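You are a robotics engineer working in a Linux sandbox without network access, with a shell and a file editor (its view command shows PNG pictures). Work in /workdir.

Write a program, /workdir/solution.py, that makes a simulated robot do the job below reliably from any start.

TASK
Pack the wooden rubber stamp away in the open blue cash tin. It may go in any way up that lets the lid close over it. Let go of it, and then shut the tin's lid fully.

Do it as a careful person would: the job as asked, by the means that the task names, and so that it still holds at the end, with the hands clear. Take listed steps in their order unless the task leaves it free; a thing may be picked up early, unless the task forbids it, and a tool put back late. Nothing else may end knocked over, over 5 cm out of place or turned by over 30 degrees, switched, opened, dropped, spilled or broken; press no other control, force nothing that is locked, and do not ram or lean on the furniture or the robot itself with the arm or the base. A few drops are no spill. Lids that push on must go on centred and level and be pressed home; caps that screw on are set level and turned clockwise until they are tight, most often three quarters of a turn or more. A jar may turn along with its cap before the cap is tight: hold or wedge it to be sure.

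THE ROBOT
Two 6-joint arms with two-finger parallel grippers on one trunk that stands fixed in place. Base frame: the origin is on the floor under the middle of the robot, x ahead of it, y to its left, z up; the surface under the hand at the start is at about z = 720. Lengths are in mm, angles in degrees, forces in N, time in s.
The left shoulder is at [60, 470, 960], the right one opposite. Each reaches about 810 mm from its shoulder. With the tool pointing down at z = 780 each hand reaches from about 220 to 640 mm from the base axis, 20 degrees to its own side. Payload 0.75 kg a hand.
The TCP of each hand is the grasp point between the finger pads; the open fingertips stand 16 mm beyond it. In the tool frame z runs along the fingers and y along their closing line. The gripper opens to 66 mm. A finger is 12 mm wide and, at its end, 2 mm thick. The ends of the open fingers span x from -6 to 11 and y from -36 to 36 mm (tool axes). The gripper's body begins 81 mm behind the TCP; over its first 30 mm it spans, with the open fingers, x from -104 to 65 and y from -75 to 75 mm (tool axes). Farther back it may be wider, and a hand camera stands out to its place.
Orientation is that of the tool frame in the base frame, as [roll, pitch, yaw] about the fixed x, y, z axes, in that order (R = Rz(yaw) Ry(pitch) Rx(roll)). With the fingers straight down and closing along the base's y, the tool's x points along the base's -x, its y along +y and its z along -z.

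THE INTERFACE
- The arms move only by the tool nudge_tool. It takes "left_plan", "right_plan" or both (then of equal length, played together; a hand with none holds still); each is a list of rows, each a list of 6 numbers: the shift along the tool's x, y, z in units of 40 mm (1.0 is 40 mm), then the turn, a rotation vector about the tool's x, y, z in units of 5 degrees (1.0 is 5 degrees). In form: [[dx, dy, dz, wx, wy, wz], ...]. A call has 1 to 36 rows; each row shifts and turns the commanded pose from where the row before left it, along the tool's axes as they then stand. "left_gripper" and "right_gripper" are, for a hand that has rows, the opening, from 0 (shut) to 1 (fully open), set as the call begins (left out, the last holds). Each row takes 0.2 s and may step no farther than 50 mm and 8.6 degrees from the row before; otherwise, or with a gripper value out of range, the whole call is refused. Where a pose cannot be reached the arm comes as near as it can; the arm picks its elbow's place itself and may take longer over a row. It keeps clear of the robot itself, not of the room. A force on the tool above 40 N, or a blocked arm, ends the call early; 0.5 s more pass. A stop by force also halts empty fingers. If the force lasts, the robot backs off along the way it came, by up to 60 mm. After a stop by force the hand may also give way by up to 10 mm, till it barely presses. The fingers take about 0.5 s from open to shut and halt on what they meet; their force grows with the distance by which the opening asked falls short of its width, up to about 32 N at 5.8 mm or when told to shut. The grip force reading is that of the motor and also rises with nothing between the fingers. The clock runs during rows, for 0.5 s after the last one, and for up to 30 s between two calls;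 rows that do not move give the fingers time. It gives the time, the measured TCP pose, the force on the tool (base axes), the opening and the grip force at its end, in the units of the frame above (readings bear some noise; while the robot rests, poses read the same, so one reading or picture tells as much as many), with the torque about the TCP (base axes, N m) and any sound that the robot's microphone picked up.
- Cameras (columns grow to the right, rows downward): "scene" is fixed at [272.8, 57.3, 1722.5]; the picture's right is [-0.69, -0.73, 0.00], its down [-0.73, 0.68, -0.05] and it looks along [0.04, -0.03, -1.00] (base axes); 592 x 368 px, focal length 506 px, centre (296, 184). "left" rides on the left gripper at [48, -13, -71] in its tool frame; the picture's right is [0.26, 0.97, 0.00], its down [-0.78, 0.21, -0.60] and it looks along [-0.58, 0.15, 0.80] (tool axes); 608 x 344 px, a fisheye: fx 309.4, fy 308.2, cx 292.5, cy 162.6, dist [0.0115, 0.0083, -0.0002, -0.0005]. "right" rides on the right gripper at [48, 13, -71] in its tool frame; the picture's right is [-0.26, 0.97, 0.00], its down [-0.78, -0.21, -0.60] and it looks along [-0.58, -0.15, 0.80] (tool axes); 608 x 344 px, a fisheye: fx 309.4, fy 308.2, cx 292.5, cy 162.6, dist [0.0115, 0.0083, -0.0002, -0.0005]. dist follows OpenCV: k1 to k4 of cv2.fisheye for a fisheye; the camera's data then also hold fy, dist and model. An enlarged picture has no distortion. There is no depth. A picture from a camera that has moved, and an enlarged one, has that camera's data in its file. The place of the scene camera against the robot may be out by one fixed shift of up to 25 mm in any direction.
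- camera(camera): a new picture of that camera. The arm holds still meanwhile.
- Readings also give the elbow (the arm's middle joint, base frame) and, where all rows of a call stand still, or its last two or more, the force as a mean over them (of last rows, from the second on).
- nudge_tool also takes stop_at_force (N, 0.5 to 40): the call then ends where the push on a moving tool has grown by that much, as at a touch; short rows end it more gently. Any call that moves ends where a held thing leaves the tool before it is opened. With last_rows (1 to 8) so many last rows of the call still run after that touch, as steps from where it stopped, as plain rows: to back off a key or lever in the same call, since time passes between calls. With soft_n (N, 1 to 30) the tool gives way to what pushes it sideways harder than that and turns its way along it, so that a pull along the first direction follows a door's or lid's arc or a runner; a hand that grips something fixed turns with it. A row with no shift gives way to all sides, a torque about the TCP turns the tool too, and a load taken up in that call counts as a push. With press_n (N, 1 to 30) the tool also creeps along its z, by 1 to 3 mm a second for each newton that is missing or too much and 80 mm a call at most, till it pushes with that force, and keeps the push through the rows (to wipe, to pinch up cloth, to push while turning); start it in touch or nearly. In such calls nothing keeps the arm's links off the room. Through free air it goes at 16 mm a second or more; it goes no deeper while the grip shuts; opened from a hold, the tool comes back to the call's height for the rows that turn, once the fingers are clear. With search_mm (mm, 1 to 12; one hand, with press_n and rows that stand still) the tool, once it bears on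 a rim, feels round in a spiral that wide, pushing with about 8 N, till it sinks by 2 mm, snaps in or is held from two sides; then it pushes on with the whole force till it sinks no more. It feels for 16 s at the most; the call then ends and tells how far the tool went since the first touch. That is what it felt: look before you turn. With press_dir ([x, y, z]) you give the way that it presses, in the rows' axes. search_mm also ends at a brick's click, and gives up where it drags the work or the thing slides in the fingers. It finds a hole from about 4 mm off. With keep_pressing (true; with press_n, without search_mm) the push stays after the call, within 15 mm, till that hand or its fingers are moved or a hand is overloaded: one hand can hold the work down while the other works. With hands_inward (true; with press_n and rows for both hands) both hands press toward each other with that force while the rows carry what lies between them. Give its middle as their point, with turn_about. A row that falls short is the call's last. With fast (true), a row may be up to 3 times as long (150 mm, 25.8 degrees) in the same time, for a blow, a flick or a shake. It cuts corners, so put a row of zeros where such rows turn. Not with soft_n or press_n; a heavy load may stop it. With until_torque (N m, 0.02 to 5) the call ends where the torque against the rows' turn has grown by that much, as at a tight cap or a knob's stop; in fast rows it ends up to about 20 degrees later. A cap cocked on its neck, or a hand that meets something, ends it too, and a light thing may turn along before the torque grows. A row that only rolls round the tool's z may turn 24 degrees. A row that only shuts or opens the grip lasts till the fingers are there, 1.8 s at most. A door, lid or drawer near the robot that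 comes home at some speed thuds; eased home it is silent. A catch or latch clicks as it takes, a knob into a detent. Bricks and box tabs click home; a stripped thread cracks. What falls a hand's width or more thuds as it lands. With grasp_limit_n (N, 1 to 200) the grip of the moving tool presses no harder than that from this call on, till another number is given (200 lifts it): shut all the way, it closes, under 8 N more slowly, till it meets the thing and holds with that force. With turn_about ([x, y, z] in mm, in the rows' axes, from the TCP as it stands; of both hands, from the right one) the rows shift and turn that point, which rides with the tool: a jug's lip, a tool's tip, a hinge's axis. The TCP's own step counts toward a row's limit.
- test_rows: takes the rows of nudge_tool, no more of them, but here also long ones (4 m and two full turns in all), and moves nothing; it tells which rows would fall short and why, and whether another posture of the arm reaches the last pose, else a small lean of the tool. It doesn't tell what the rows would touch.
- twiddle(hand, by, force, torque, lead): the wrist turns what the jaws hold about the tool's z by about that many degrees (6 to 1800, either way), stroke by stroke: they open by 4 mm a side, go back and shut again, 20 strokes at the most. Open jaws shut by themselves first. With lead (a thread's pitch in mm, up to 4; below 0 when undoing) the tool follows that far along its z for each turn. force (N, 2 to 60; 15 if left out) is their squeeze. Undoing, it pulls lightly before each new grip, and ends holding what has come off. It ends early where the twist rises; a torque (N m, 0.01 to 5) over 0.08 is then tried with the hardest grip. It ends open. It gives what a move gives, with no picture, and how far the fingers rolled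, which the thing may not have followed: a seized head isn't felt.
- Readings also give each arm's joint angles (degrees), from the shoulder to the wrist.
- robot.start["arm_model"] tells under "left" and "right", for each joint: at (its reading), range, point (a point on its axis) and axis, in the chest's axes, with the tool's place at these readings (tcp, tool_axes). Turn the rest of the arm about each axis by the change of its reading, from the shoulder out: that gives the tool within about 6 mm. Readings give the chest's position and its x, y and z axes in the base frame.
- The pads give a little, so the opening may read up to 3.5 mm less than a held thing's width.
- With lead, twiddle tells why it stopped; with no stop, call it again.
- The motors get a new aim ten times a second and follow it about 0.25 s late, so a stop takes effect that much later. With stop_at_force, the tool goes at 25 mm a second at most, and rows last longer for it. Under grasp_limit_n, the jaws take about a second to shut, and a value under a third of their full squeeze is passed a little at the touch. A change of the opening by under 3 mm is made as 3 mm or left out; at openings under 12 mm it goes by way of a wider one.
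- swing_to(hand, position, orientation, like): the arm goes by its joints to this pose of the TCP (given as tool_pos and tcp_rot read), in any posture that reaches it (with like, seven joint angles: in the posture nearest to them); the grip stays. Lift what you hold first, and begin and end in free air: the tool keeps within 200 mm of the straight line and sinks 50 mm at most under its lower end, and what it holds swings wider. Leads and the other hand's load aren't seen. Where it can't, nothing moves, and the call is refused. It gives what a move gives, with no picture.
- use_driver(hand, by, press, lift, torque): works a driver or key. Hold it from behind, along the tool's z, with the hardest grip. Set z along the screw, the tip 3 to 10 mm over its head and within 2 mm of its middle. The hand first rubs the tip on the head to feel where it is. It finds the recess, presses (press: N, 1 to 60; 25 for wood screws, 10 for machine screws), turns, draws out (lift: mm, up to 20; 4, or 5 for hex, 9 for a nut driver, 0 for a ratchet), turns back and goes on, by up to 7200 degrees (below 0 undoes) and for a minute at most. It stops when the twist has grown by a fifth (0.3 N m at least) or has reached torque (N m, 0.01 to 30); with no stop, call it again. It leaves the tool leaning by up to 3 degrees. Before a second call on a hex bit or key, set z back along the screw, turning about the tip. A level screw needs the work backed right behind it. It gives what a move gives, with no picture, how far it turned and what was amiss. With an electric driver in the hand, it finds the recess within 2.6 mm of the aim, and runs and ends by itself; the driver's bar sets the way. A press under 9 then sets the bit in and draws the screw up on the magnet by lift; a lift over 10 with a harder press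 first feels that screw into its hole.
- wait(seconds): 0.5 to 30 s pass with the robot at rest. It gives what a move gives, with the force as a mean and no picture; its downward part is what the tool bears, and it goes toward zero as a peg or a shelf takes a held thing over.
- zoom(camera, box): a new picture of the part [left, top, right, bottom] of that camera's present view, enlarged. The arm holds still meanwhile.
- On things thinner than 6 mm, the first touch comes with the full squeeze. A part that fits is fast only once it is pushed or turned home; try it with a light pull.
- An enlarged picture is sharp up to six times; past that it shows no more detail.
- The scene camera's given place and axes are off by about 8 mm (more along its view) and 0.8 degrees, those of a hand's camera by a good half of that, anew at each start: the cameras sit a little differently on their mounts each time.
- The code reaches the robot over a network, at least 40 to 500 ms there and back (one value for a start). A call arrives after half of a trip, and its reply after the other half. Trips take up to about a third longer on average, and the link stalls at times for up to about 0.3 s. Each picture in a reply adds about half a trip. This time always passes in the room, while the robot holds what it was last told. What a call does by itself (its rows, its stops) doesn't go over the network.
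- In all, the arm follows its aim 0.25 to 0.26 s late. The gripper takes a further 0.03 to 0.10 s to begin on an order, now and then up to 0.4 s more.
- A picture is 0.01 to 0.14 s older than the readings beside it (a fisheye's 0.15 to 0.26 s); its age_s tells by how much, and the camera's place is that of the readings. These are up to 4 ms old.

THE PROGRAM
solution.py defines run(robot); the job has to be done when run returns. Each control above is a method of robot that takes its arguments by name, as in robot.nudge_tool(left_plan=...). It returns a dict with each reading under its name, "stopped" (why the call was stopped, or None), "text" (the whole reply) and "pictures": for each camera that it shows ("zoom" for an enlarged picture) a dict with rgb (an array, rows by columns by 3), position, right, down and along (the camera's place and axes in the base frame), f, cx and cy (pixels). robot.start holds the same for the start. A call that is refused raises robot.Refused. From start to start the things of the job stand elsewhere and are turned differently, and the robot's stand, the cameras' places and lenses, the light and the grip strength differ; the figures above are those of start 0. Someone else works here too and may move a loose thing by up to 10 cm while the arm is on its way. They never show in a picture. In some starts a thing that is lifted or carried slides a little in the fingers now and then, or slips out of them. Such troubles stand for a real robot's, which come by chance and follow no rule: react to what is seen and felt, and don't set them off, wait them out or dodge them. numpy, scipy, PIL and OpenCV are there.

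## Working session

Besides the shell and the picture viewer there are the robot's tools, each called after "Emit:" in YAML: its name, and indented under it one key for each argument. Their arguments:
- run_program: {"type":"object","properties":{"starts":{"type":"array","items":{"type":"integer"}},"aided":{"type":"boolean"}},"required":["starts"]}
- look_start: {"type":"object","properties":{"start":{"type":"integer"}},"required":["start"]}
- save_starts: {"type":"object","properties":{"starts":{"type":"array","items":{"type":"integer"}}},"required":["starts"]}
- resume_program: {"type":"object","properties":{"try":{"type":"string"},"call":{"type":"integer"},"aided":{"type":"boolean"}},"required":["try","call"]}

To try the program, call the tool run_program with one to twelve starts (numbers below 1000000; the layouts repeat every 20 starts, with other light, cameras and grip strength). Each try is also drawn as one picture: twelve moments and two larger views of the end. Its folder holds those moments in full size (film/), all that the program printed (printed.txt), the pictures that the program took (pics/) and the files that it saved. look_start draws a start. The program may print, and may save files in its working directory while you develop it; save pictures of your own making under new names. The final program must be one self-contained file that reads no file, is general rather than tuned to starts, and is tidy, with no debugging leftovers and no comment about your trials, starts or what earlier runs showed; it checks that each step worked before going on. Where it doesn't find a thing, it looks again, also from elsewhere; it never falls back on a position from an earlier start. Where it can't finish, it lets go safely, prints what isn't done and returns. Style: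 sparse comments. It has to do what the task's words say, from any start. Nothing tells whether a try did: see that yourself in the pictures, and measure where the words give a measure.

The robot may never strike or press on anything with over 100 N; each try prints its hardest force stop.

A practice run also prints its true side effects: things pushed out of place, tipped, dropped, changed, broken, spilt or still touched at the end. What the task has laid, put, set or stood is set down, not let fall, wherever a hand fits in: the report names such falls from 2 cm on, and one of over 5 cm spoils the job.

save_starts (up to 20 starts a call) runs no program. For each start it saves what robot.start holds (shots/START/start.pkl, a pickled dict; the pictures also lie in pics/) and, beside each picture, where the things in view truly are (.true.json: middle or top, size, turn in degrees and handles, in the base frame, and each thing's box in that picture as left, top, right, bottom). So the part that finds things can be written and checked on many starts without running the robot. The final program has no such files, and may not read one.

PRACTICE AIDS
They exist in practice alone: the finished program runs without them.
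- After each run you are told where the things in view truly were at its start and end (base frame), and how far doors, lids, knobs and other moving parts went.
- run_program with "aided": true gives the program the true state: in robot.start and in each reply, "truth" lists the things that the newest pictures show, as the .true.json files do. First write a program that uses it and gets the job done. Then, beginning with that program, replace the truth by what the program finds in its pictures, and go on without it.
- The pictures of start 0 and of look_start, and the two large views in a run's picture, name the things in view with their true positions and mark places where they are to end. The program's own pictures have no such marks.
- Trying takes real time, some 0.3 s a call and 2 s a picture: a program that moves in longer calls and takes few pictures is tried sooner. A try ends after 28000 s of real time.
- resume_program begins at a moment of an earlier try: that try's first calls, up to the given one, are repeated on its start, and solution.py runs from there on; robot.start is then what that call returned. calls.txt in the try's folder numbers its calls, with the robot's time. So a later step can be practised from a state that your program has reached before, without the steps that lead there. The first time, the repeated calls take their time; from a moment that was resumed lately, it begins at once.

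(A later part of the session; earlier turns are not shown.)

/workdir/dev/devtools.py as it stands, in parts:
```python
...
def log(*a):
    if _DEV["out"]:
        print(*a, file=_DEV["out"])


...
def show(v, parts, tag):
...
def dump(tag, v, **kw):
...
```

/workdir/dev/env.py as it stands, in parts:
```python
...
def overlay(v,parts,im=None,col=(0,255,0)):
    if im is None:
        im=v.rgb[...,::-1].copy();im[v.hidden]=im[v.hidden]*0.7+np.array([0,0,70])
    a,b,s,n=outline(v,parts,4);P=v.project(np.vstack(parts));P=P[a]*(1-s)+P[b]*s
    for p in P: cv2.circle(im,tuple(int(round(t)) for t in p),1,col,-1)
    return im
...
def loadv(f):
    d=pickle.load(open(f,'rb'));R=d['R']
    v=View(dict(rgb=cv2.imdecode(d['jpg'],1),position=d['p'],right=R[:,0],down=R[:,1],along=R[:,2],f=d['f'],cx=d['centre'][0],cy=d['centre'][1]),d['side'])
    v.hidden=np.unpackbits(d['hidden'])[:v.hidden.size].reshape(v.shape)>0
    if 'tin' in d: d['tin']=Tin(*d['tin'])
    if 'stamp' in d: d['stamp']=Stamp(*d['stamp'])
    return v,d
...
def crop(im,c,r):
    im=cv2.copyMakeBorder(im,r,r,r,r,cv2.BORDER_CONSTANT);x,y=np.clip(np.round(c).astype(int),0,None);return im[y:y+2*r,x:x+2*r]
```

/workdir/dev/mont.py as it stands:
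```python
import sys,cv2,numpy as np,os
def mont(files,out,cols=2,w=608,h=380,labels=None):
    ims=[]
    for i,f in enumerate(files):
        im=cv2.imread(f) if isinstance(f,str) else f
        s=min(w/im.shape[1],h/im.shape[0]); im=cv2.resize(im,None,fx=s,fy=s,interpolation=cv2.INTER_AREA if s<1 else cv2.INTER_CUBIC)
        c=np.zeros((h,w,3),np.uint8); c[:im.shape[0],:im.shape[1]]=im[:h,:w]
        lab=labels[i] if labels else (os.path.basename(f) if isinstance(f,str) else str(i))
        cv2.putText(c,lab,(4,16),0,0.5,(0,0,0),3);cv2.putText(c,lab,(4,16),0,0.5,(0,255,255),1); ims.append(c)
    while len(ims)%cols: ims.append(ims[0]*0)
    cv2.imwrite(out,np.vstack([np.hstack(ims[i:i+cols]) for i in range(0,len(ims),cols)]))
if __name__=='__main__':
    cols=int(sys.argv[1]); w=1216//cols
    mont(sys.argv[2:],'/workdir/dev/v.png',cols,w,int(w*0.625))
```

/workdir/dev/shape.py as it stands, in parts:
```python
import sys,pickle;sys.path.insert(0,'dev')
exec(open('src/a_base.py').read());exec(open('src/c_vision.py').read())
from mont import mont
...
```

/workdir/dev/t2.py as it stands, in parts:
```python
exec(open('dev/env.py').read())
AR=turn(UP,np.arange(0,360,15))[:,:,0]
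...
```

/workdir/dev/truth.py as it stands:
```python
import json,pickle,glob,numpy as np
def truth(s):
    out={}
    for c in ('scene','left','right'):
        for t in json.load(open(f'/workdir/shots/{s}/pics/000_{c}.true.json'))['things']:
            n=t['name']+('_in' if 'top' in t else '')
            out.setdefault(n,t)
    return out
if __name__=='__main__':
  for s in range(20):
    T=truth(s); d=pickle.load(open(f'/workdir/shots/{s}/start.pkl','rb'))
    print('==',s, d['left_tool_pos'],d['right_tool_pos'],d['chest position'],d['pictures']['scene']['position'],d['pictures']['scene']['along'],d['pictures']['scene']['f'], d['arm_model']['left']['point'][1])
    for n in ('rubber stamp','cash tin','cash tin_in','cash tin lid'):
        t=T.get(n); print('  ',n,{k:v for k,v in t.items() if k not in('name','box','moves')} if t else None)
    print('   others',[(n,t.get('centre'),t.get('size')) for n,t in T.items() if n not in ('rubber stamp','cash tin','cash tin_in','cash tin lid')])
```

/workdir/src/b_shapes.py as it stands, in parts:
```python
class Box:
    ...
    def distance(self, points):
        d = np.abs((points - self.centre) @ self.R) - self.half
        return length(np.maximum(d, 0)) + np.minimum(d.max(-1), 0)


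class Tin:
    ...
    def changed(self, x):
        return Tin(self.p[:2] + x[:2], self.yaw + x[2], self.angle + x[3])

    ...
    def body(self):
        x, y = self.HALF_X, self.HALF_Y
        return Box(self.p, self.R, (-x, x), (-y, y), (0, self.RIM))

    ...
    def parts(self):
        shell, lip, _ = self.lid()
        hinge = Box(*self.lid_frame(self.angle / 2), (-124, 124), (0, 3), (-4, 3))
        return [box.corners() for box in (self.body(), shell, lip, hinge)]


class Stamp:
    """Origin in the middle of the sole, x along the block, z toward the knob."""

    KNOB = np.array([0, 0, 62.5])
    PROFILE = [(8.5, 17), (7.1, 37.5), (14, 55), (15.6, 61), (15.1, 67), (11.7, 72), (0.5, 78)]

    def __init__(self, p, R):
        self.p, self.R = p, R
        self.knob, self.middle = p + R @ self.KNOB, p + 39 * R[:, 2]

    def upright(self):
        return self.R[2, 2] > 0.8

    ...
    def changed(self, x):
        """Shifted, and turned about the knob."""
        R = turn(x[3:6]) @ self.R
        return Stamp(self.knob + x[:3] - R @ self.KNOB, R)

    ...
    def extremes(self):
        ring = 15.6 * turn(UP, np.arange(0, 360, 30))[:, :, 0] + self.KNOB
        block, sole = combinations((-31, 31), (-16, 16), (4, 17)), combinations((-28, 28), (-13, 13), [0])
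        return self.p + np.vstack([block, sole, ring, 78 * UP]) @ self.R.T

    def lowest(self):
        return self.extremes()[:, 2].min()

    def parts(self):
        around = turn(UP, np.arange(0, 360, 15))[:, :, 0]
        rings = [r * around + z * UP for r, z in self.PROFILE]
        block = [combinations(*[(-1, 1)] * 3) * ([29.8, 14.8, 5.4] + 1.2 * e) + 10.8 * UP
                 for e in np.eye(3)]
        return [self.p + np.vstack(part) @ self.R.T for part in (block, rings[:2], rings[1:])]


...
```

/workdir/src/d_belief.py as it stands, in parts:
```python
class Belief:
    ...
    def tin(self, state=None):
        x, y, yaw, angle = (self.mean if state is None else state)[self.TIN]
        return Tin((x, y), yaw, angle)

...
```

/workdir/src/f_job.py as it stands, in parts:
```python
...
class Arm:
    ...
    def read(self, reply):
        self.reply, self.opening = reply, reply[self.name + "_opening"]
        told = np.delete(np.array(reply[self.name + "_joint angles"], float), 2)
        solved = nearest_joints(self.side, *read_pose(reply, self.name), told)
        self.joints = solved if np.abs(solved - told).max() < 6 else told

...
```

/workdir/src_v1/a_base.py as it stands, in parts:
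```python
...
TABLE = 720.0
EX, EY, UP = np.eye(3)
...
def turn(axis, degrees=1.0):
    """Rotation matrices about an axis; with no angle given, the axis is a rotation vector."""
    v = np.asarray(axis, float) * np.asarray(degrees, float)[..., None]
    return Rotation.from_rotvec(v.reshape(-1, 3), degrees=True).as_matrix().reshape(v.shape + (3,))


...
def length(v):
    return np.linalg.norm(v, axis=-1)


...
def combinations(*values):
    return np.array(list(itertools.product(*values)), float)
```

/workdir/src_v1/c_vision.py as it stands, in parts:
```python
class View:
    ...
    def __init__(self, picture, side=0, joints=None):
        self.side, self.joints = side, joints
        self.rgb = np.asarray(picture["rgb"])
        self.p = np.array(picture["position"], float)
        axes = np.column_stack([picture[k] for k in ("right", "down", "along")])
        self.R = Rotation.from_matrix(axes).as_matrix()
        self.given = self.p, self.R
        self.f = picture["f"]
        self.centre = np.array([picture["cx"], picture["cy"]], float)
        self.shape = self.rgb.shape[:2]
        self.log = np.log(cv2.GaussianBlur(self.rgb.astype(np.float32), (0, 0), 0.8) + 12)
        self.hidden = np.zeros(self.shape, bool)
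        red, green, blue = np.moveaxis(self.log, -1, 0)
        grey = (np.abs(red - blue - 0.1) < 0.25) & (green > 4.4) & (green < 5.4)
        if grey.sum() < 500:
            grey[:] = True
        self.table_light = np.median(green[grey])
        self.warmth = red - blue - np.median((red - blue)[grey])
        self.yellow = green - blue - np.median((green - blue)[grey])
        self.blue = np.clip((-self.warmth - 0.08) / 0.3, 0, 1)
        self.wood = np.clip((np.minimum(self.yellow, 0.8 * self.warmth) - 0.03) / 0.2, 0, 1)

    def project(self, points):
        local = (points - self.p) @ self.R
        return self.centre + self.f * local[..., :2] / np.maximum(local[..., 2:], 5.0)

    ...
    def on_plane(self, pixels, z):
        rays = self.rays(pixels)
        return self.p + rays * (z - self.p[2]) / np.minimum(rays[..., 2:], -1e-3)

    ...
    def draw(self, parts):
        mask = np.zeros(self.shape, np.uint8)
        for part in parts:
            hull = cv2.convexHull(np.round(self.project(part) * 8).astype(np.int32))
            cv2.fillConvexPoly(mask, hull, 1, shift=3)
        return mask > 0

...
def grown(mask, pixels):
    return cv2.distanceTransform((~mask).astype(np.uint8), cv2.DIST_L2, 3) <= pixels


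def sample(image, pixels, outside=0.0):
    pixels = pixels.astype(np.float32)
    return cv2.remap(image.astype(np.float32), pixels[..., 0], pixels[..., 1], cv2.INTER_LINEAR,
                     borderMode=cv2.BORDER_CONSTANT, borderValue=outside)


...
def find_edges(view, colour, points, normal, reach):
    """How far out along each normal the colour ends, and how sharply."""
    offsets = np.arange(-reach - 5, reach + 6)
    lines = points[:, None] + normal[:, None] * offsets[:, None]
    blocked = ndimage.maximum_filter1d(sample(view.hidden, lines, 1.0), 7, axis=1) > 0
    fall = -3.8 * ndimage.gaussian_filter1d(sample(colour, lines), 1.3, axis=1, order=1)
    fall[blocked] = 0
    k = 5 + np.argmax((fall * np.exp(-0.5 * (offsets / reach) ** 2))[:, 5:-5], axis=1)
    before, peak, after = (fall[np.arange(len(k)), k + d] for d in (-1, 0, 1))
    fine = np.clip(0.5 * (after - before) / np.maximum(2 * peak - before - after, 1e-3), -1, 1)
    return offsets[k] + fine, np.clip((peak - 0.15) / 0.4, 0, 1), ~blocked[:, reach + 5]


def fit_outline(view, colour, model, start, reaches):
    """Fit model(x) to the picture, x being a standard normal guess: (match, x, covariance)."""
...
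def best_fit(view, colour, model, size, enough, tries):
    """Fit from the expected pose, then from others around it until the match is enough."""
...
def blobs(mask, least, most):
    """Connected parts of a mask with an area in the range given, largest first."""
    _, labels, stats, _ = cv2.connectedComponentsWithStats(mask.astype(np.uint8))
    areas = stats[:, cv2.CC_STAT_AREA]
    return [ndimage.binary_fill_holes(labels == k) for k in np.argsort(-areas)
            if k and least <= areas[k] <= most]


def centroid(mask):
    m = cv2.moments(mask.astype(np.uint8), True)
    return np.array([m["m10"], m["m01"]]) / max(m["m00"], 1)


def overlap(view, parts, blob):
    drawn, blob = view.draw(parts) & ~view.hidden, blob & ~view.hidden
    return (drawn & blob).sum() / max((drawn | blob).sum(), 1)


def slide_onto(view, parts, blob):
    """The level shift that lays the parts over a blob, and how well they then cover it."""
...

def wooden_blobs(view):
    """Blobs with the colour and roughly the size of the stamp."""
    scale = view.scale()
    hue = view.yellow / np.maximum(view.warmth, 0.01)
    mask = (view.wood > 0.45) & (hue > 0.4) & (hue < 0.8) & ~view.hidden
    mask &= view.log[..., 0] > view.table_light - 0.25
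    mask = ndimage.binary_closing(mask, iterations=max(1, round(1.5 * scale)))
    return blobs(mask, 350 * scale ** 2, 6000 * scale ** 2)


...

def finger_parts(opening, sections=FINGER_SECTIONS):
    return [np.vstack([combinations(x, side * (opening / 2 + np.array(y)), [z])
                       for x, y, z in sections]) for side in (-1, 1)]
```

View /workdir/dev/v.png

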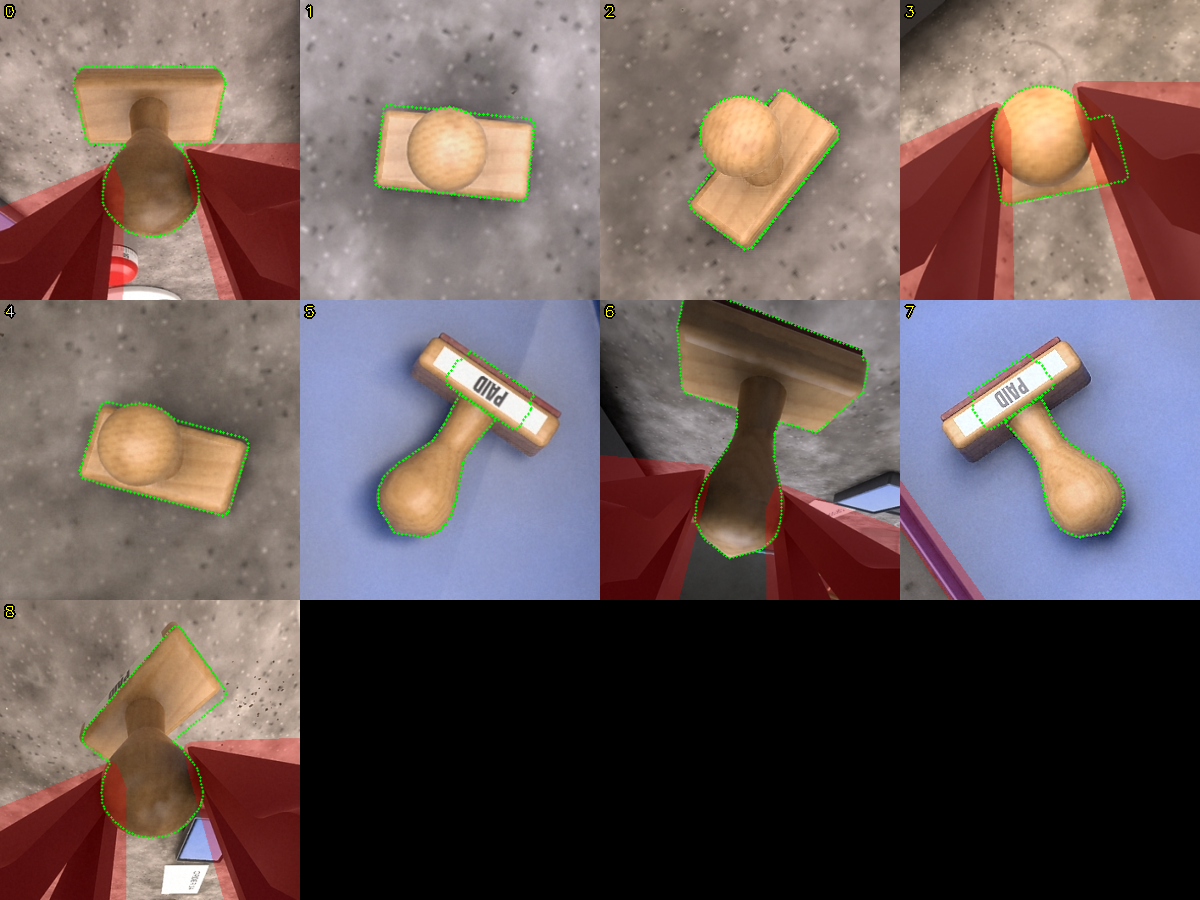

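```bash
cd /workdir && python3 - <<'E'
s=open('src/b_shapes.py').read()
s=s.replace("PROFILE = [(8.5, 17), (7.1, 37.5), (14, 55), (15.6, 61), (15.1, 67), (11.7, 72), (0.5, 78)]",
 "PROFILE = [(8.6, 17), (6.9, 30), (8, 39), (13.9, 53), (15.6, 61), (15, 67), (10.7, 73), (0.5, 78)]")
s=s.replace('''        block = [combinations(*[(-1, 1)] * 3) * ([29.8, 14.8, 5.4] + 1.2 * e) + 10.8 * UP
                 for e in np.eye(3)]
        return [self.p + np.vstack(part) @ self.R.T for part in (block, rings[:2], rings[1:])]''',
'''        cube = combinations(*[(-1, 1)] * 3)
        block = [cube * ([29.2, 14.2, 4.6] + 1.8 * e) + 10.4 * UP for e in np.eye(3)]
        block.append(combinations((-29, 29), (-13.6, 13.6), [0]))
        return [self.p + np.vstack(part) @ self.R.T for part in (block, rings[:2], rings[1:3], rings[2:])]''')
open('src/b_shapes.py','w').write(s)

s=open('src/c_vision.py').read()
s=s.replace('''        self.wood = np.clip((np.minimum(self.yellow, 0.8 * self.warmth) - 0.03) / 0.2, 0, 1)
''','''        self.warm = np.clip(self.warmth, -0.7, 0.6) / 0.28
        hue = self.yellow / np.maximum(self.warmth, 0.01)
        self.wood = (self.warmth > 0.1) & (hue > 0.35) & (hue < 1.1)
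''')
s=s.replace('''    k = 5 + np.argmax((fall * np.exp(-0.5 * (offsets / reach) ** 2))[:, 5:-5], axis=1)
''','''    peaks = np.minimum(fall, 1) * (fall == ndimage.maximum_filter1d(fall, 5, axis=1))
    k = 5 + np.argmax((peaks * np.exp(-0.5 * (offsets / reach) ** 2))[:, 5:-5], axis=1)
''')
a=s.index('def wooden_blobs');b=s.index('def finger_parts')
s=s[:a]+'''def wooden_blobs(view, tin):
    """Blobs with the colour and roughly the size of the stamp, on the table or in the tin."""
    scale, level = view.scale(), np.full(view.shape, 0.13)
    inside = ~grown(~view.draw(tin.parts()), 5 * scale)
    if inside.any():
        level[inside] = np.clip(np.percentile(view.warmth[inside], 70) + 0.2, -0.25, 0)
    mask = (view.warmth > level) & ~view.hidden
    mask &= inside | (view.log[..., 0] > view.table_light - 0.6)
    mask = ~grown(~grown(mask, 1.2 * scale), 1.2 * scale)
    mask = grown(~grown(~ndimage.binary_fill_holes(mask), 3 * scale), 3 * scale)
    return [blob for blob in blobs(mask, 350 * scale ** 2, 6000 * scale ** 2)
            if view.wood[blob].mean() > 0.25 and view.log[..., 0][blob].mean() > view.table_light - 0.2]


def search_stamp(view, blob, tin):
    """The stamp that shows as this blob, standing or lying: (score, stamp)."""
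    spot = view.on_plane(centroid(blob), TABLE + 25)
    ground = TABLE + (tin.FLOOR if tin.body().distance(spot) < 0 else 0)
    attitudes = [(np.eye(3), 180), (turn(EX, 90), 360), (turn(EY, 108), 360)]
    best = (0.0, None)
    for attitude, yaws in attitudes:
        guesses = []
        for yaw in range(0, yaws, 15):
            R = turn(UP, yaw) @ attitude
            p = (ground - Stamp(np.zeros(3), R).lowest()) * UP
            cover, shift = slide_onto(view, Stamp(p, R).parts(), blob)
            guesses.append((cover, Stamp(p + shift, R)))
        spread = np.array([8, 8, 3, 1, 1, 10])
        for _, guess in sorted(guesses, key=lambda g: -g[0])[:3]:
            match, x, _ = fit_outline(view, view.warm, lambda x: guess.changed(x * spread).parts(),
                                      np.zeros(6), (14, 10, 7, 5, 4))
            stamp = guess.changed(x * spread)
            in_picture = sample(np.ones(view.shape), view.project(stamp.extremes()[None])).mean()
            score = match * overlap(view, stamp.parts(), blob) * in_picture
            best = max(best, (score, stamp), key=lambda b: b[0])
    return best


def refit_stamp(view, stamp, spread, tries):
    """The stamp near this pose, or None; spread maps standard guesses to its changes."""
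    match, x, _ = best_fit(view, view.warm, lambda x: stamp.changed(spread @ x).parts(), 6, 0.75, tries)
    found = stamp.changed(spread @ x)
    shown = view.draw(found.parts()) & ~view.hidden
    log("refit", round(match, 2), round(view.wood[shown].sum() / max(shown.sum(), 1), 2), spread @ x)  # DEV
    dump("refit", view, stamp=stamp, spread=spread, tries=tries)  # DEV
    show(view, found.parts(), "refit")  # DEV
    return found if match > 0.55 and view.wood[shown].sum() > 0.35 * shown.sum() else None


'''+s[b:]
open('src/c_vision.py','w').write(s)
E
cat > dev/t3.py <<'E'
exec(open('dev/env.py').read())
from multiprocessing import Pool
def one(f):
    v,d=loadv(f);name=f.split('/',1)[1][:-4].replace('start','')
    if 'stamp' in d:
        st=d['stamp'];sp=d['spread']
        m,x,_=best_fit(v,v.warm,lambda x:st.changed(sp@x).parts(),6,.75,d['tries']);s2=st.changed(sp@x)
        sh=v.draw(s2.parts())&~v.hidden
        s3=st.changed(np.r_[v.R[:,0]*60,0,0,0]);m3,x3,_=best_fit(v,v.warm,lambda x:s3.changed(sp@x).parts(),6,.75,4);sh3=v.draw(s3.changed(sp@x3).parts())&~v.hidden
        return 'R',name,m,f'wood {v.wood[sh].mean():.2f} {sp@x} false {m3:.2f} {v.wood[sh3].sum()/max(sh3.sum(),1):.2f}',crop(overlay(v,s2.parts()),v.project(s2.middle),int(52*v.f/length(s2.middle-v.p))+25)
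    B=wooden_blobs(v,d['tin']);c=centroid(d['blob']);spot=v.on_plane(c,750)
    b=min(B,default=None,key=lambda b:length(centroid(b)-c))
    if b is None or length(centroid(b)-c)>40*v.scale(): return 'S',name,0,f'noblob {spot[:2]}',crop(v.rgb[...,::-1],c,int(70*v.scale()))
    m,st=search_stamp(v,b,d['tin'])
    return 'S',name,m,f'side {v.side} wood {v.wood[b].mean():.2f} light {v.log[...,0][b].mean()-v.table_light:.2f} iou {overlap(v,st.parts(),b):.2f} {st.middle} {st.R[2]}',crop(overlay(v,st.parts()),c,int(70*v.scale()))
F=sorted(f for p in sys.argv[1:] for f in glob.glob(p+'/v*.pkl') if int(f.split('/v')[-1][:2])<14)
with Pool(8) as P: R=P.map(one,F)
ims=[];labs=[]
for k in 'RS':
    r=sorted([x for x in R if x[0]==k],key=lambda x:x[2])
    print(k,len(r),np.percentile([x[2] for x in r],[10,30,50,70,90]).round(2).tolist())
    n=8 if k=='R' else 22
    for x in r[:n]: print(' ',x[1],round(x[2],2),x[3])
    r=[x for x in r if x[2]>0][:6 if k=='R' else 12]
    ims+=[x[4] for x in r];labs+=[f'{x[1][:11]} {x[2]:.2f}' for x in r]
print('false max',sorted([x[3].split('false')[1] for x in R if x[0]=='R'])[-4:], 'wood min',sorted([x[3][5:9] for x in R if x[0]=='R'])[:4])
mont(ims,'dev/v.png',6,200,200,labs)
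E
nproc; OMP_NUM_THREADS=1 python3 dev/t3.py 'runs/01[23]_start*'
```

```text
2
R 47 [0.75, 0.85, 0.87, 0.91, 0.98]
  013_27/v08_refit 0.35 wood 0.91 [-13.7  -0.5  17.   -2.3   0.2  -0.2] false 0.32 0.85
  013_27/v11_refit 0.36 wood 0.92 [-13.9  -5.7  12.3  -1.6  -0.   -0.1] false 0.32 0.82
  013_9/v04_refit 0.7 wood 0.96 [-0.7  0.2  1.3 -0.7 -1.5 -0.3] false 0.17 0.02
  013_24/v05_refit 0.73 wood 0.62 [-1.2  0.4  3.7 -3.8  1.2 -0.3] false 0.09 0.00
  013_8/v06_refit 0.75 wood 0.61 [ -0.2  -0.3  -0.4   0.1 -12.8  -0.5] false 0.21 0.00
  013_9/v05_refit 0.75 wood 0.96 [-0.6  1.4  0.7 -1.4 -0.5  0.1] false 0.11 0.01
  013_11/v05_refit 0.79 wood 0.81 [ 3.5  2.8 13.1 -9.3  9.2 -0.1] false 0.06 0.06
  013_24/v04_refit 0.79 wood 0.94 [-1.   4.4  2.5 -1.8 -0.3 -0.1] false 0.19 0.11
S 43 [0.05, 0.39, 0.75, 0.89, 0.93]
  013_11/v07_search 0 noblob [562.5 584.6]
  013_12/v10_search 0 noblob [518.3 372.9]
  013_24/v10_search 0 noblob [1075.2  107.7]
  013_24/v12_search 0 noblob [512.  592.9]
  012_5/v12_search 0.05 side 0 wood 1.00 light 0.24 iou 0.21 [734.8 636.6 743.5] [-1.   0.  -0.3]
  013_24/v07_search 0.05 side 0 wood 0.98 light 0.21 iou 0.27 [717.5 608.9 742.8] [-1.  -0.  -0.3]
  013_10/v07_search 0.07 side 0 wood 0.98 light 0.00 iou 0.38 [500.4 642.6 742.8] [-0.9 -0.  -0.3]
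  013_24/v09_search 0.18 side -1 wood 0.99 light 0.09 iou 0.96 [531.8 584.6 759.3] [-0.  0.  1.]
  013_27/v13_search 0.23 side 0 wood 0.99 light 0.03 iou 0.84 [500.8 600.6 759.3] [-0. -0.  1.]
  013_27/v07_search 0.23 side 0 wood 0.99 light 0.03 iou 0.83 [501.  599.9 759.3] [-0.  0.  1.]
  013_27/v10_search 0.23 side 0 wood 0.99 light 0.03 iou 0.84 [500.9 600.3 759.2] [-0. -0.  1.]
  013_12/v12_search 0.26 side -1 wood 0.99 light 0.05 iou 0.42 [505.5 380.3 758.2] [0. 0. 1.]
  013_9/v12_search 0.33 side 0 wood 0.98 light -0.01 iou 0.93 [595.7 546.9 759.2] [-0.  0.  1.]
  013_12/v11_search 0.43 side -1 wood 0.99 light 0.19 iou 0.80 [896.7 382.9 736. ] [-0.  1.  0.]
  013_24/v11_search 0.68 side 1 wood 0.58 light 0.04 iou 0.85 [509.4  76.3 739.4] [0. 1. 0.]
  013_10/v01_search 0.72 side 0 wood 1.00 light 0.36 iou 0.95 [ 360.2 -125.9  759.9] [0. 0. 1.]
  012_5/v01_search 0.73 side 0 wood 1.00 light 0.43 iou 0.95 [ 512.8 -167.2  758.7] [-0.  0.  1.]
  013_9/v01_search 0.74 side 0 wood 0.98 light 0.27 iou 0.95 [ 523.8 -163.   758. ] [-0. -0.  1.]
  013_27/v01_search 0.74 side 0 wood 1.00 light 0.43 iou 0.96 [ 383.  -164.3  756.7] [-0.  0.  1.]
  012_5/v06_search 0.75 side 0 wood 1.00 light 0.38 iou 0.95 [457.5 -39.7 758.7] [-0.  0.  1.]
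  013_9/v06_search 0.75 side 0 wood 0.96 light 0.29 iou 0.94 [417.3 -76.6 756. ] [-0. -0.  1.]
  013_8/v01_search 0.75 side 0 wood 1.00 light 0.42 iou 0.95 [ 305.  -208.7  757.8] [-0. -0.  1.]
false max [' 0.28 0.30', ' 0.32 0.82', ' 0.32 0.85', ' 0.39 0.00'] wood min ['0.53', '0.60', '0.61', '0.62']
```

View /workdir/dev/v.png

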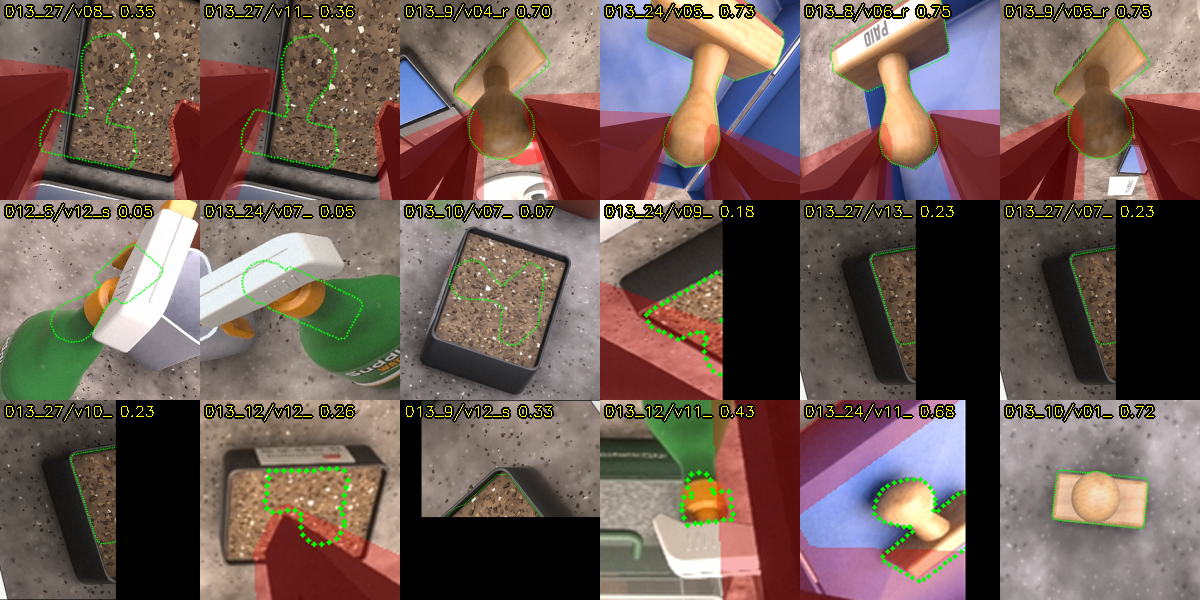

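```bash
cd /workdir && for s in 8 11; do grep -E "refit|RELEASE|^opening" runs/013_start$s/out.txt | tr -s ' '; grep -B0 -A1 "STATE" runs/013_start$s/out.txt | sed -n 4,5p | sed 's/array//g' | tr -s ' '; done; for s in 24 6 8 9 10 11 12; do echo "$s $(grep LID runs/013_start$s/out.txt | tr -s ' ') $(grep -A12 'wanted' runs/013_start$s/out.txt | grep -E 'wanted|TRUTH| err' | cut -c1-48 | tr -s ' ' | sed 's/TRUTH tin//; s/wanted angle \(...\).*/w\1/; s/\] \[.*/]/;s/stam.*//' | tr '\n' ' ') $(grep -c thud runs/013_start$s/out.txt)"; done; python3 dev/mont.py 4 $(ls runs/013_start8/d*refit.jpg | tail -4) $(ls runs/013_start11/d*refit.jpg | tail -4)
```

```text
refit 0.7 [ 1.1 2.5 0.5 0.4 1.5 -0.3]
refit 0.72 [ 0.3 -0.3 0.2 0.3 0.2 0.1]
opening 29.0
refit 0.58 [ 0.1 -0.2 0.7 0.9 0.5 0.2]
RELEASE 2.3 [ 50.7 53.9 68.8 153.1 -35. 81.5]
refit 0.52 [ 0.5 0.5 1.3 1.8 15.9 0.3]
RELEASE 2.5 [ 52.7 56.3 71.4 118. -32.1 111.6]
refit 0.49 [ 0.8 0. 1. -0. 2. -0.2]
STATE tin [539.5 -53.6] 355.0 105.3 stamp (([539.2, -33. , 745.4]), [-0.98, 0.08, 0.21], -95) packed False cpu 8
TRUTH tin [539.0, -53.0, 724.0] -5.0 105.0 stamp [539.0, -33.0, 751.0] 85.0 93 [733.0, 769.0]
refit 0.7 [-8.3 -3. -1.5 -0.1 0.6 0.3]
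refit 0.63 [ 0.7 -1. -0.9 -0. -0.3 -0.1]
opening 29.0
refit 0.56 [23.6 6. -2.3 -5.8 21.3 1.1]
RELEASE 5.2 [ 56.8 64.6 41.2 -3.6 52.9 -167.5]
refit 0.58 [-0.4 0.9 -3.1 1.1 -2.6 -0.5]
STATE tin [491.2 74.8] 151.0 105.0 stamp (([439.9, 89.9, 743.9]), [-0.7, -0.71, 0.04], -44) packed False cpu 9
TRUTH tin [492.0, 74.0, 724.0] 151.0 105.0 stamp [446.0, 93.0, 761.0] 137.0 62 [728.0, 794.0]
24 LID 1 (-125, 140, 0) [-90. 0. 0.] [-90. 30. 0.] 1 w7.7  [524.0, 89.0, 724.0] 29.0 6.1   err [2.6 0.9 6.6]  err [0.6 1.5 3.2]  [524.0, 89.0, 724.0] 29.0 -0.0   1
6 LID -1 (95, 170, 0) [180. -12. 0.] [150. 37. 0.] 1 w6.4  [408.0, 178.0, 724.0] 176.0 7.0   err [ 0.4 3.4 -3.6]  err [-0.3 2.6 -5.8]  [408.0, 178.0, 724.0] 176.0 -0.0   1
8 LID 1 (-125, 140, 0) [-90. -12. 0.] [-90. 30. 0.] -1 w7.7  [541.0, -52.0, 724.0] -6.0 7.2   err [2.1 2.4 6.2]  err [1.2 0.1 2.1]  [541.0, -52.0, 724.0] -6.0 -0.0   1
9 LID -1 (125, 140, 0) [ 90. -12. 0.] [90. 30. 0.] -1 w7.7  [551.0, 89.0, 724.0] 150.0 8.1   err [ 1.8 -1.9 4.3]  err [ 1.4 -1.2 2.9]  [551.0, 89.0, 724.0] 150.0 -0.0   1
10 LID 1 (125, 140, 0) [ 90. -12. 0.] [90. 30. 0.] -1 w7.7  [442.0, 182.0, 724.0] -130.0 6.2   err [-0.5 1.4 3.2]  err [1.1 1.1 2.4]  [442.0, 182.0, 724.0] -130.0 -0.0   1
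11 LID -1 (125, 140, 0) [ 90. -12. 0.] [90. 37. 0.] -1 w7.7  None 152.0 6.4   err [ 2.8 -0.9 3. ]  err [ 0.1 -0.6 0.4]  None 152.0 -0.0   1
12 LID 1 (-125, 140, 0) [-90. -12. 0.] [-90. 30. 0.] 1 w7.7  [550.0, -68.0, 724.0] 45.0 6.9   err [2.2 0.9 3.4]  err [2.7 0.3 2.9]  [549.0, -68.0, 724.0] 45.0 -0.0   1
```

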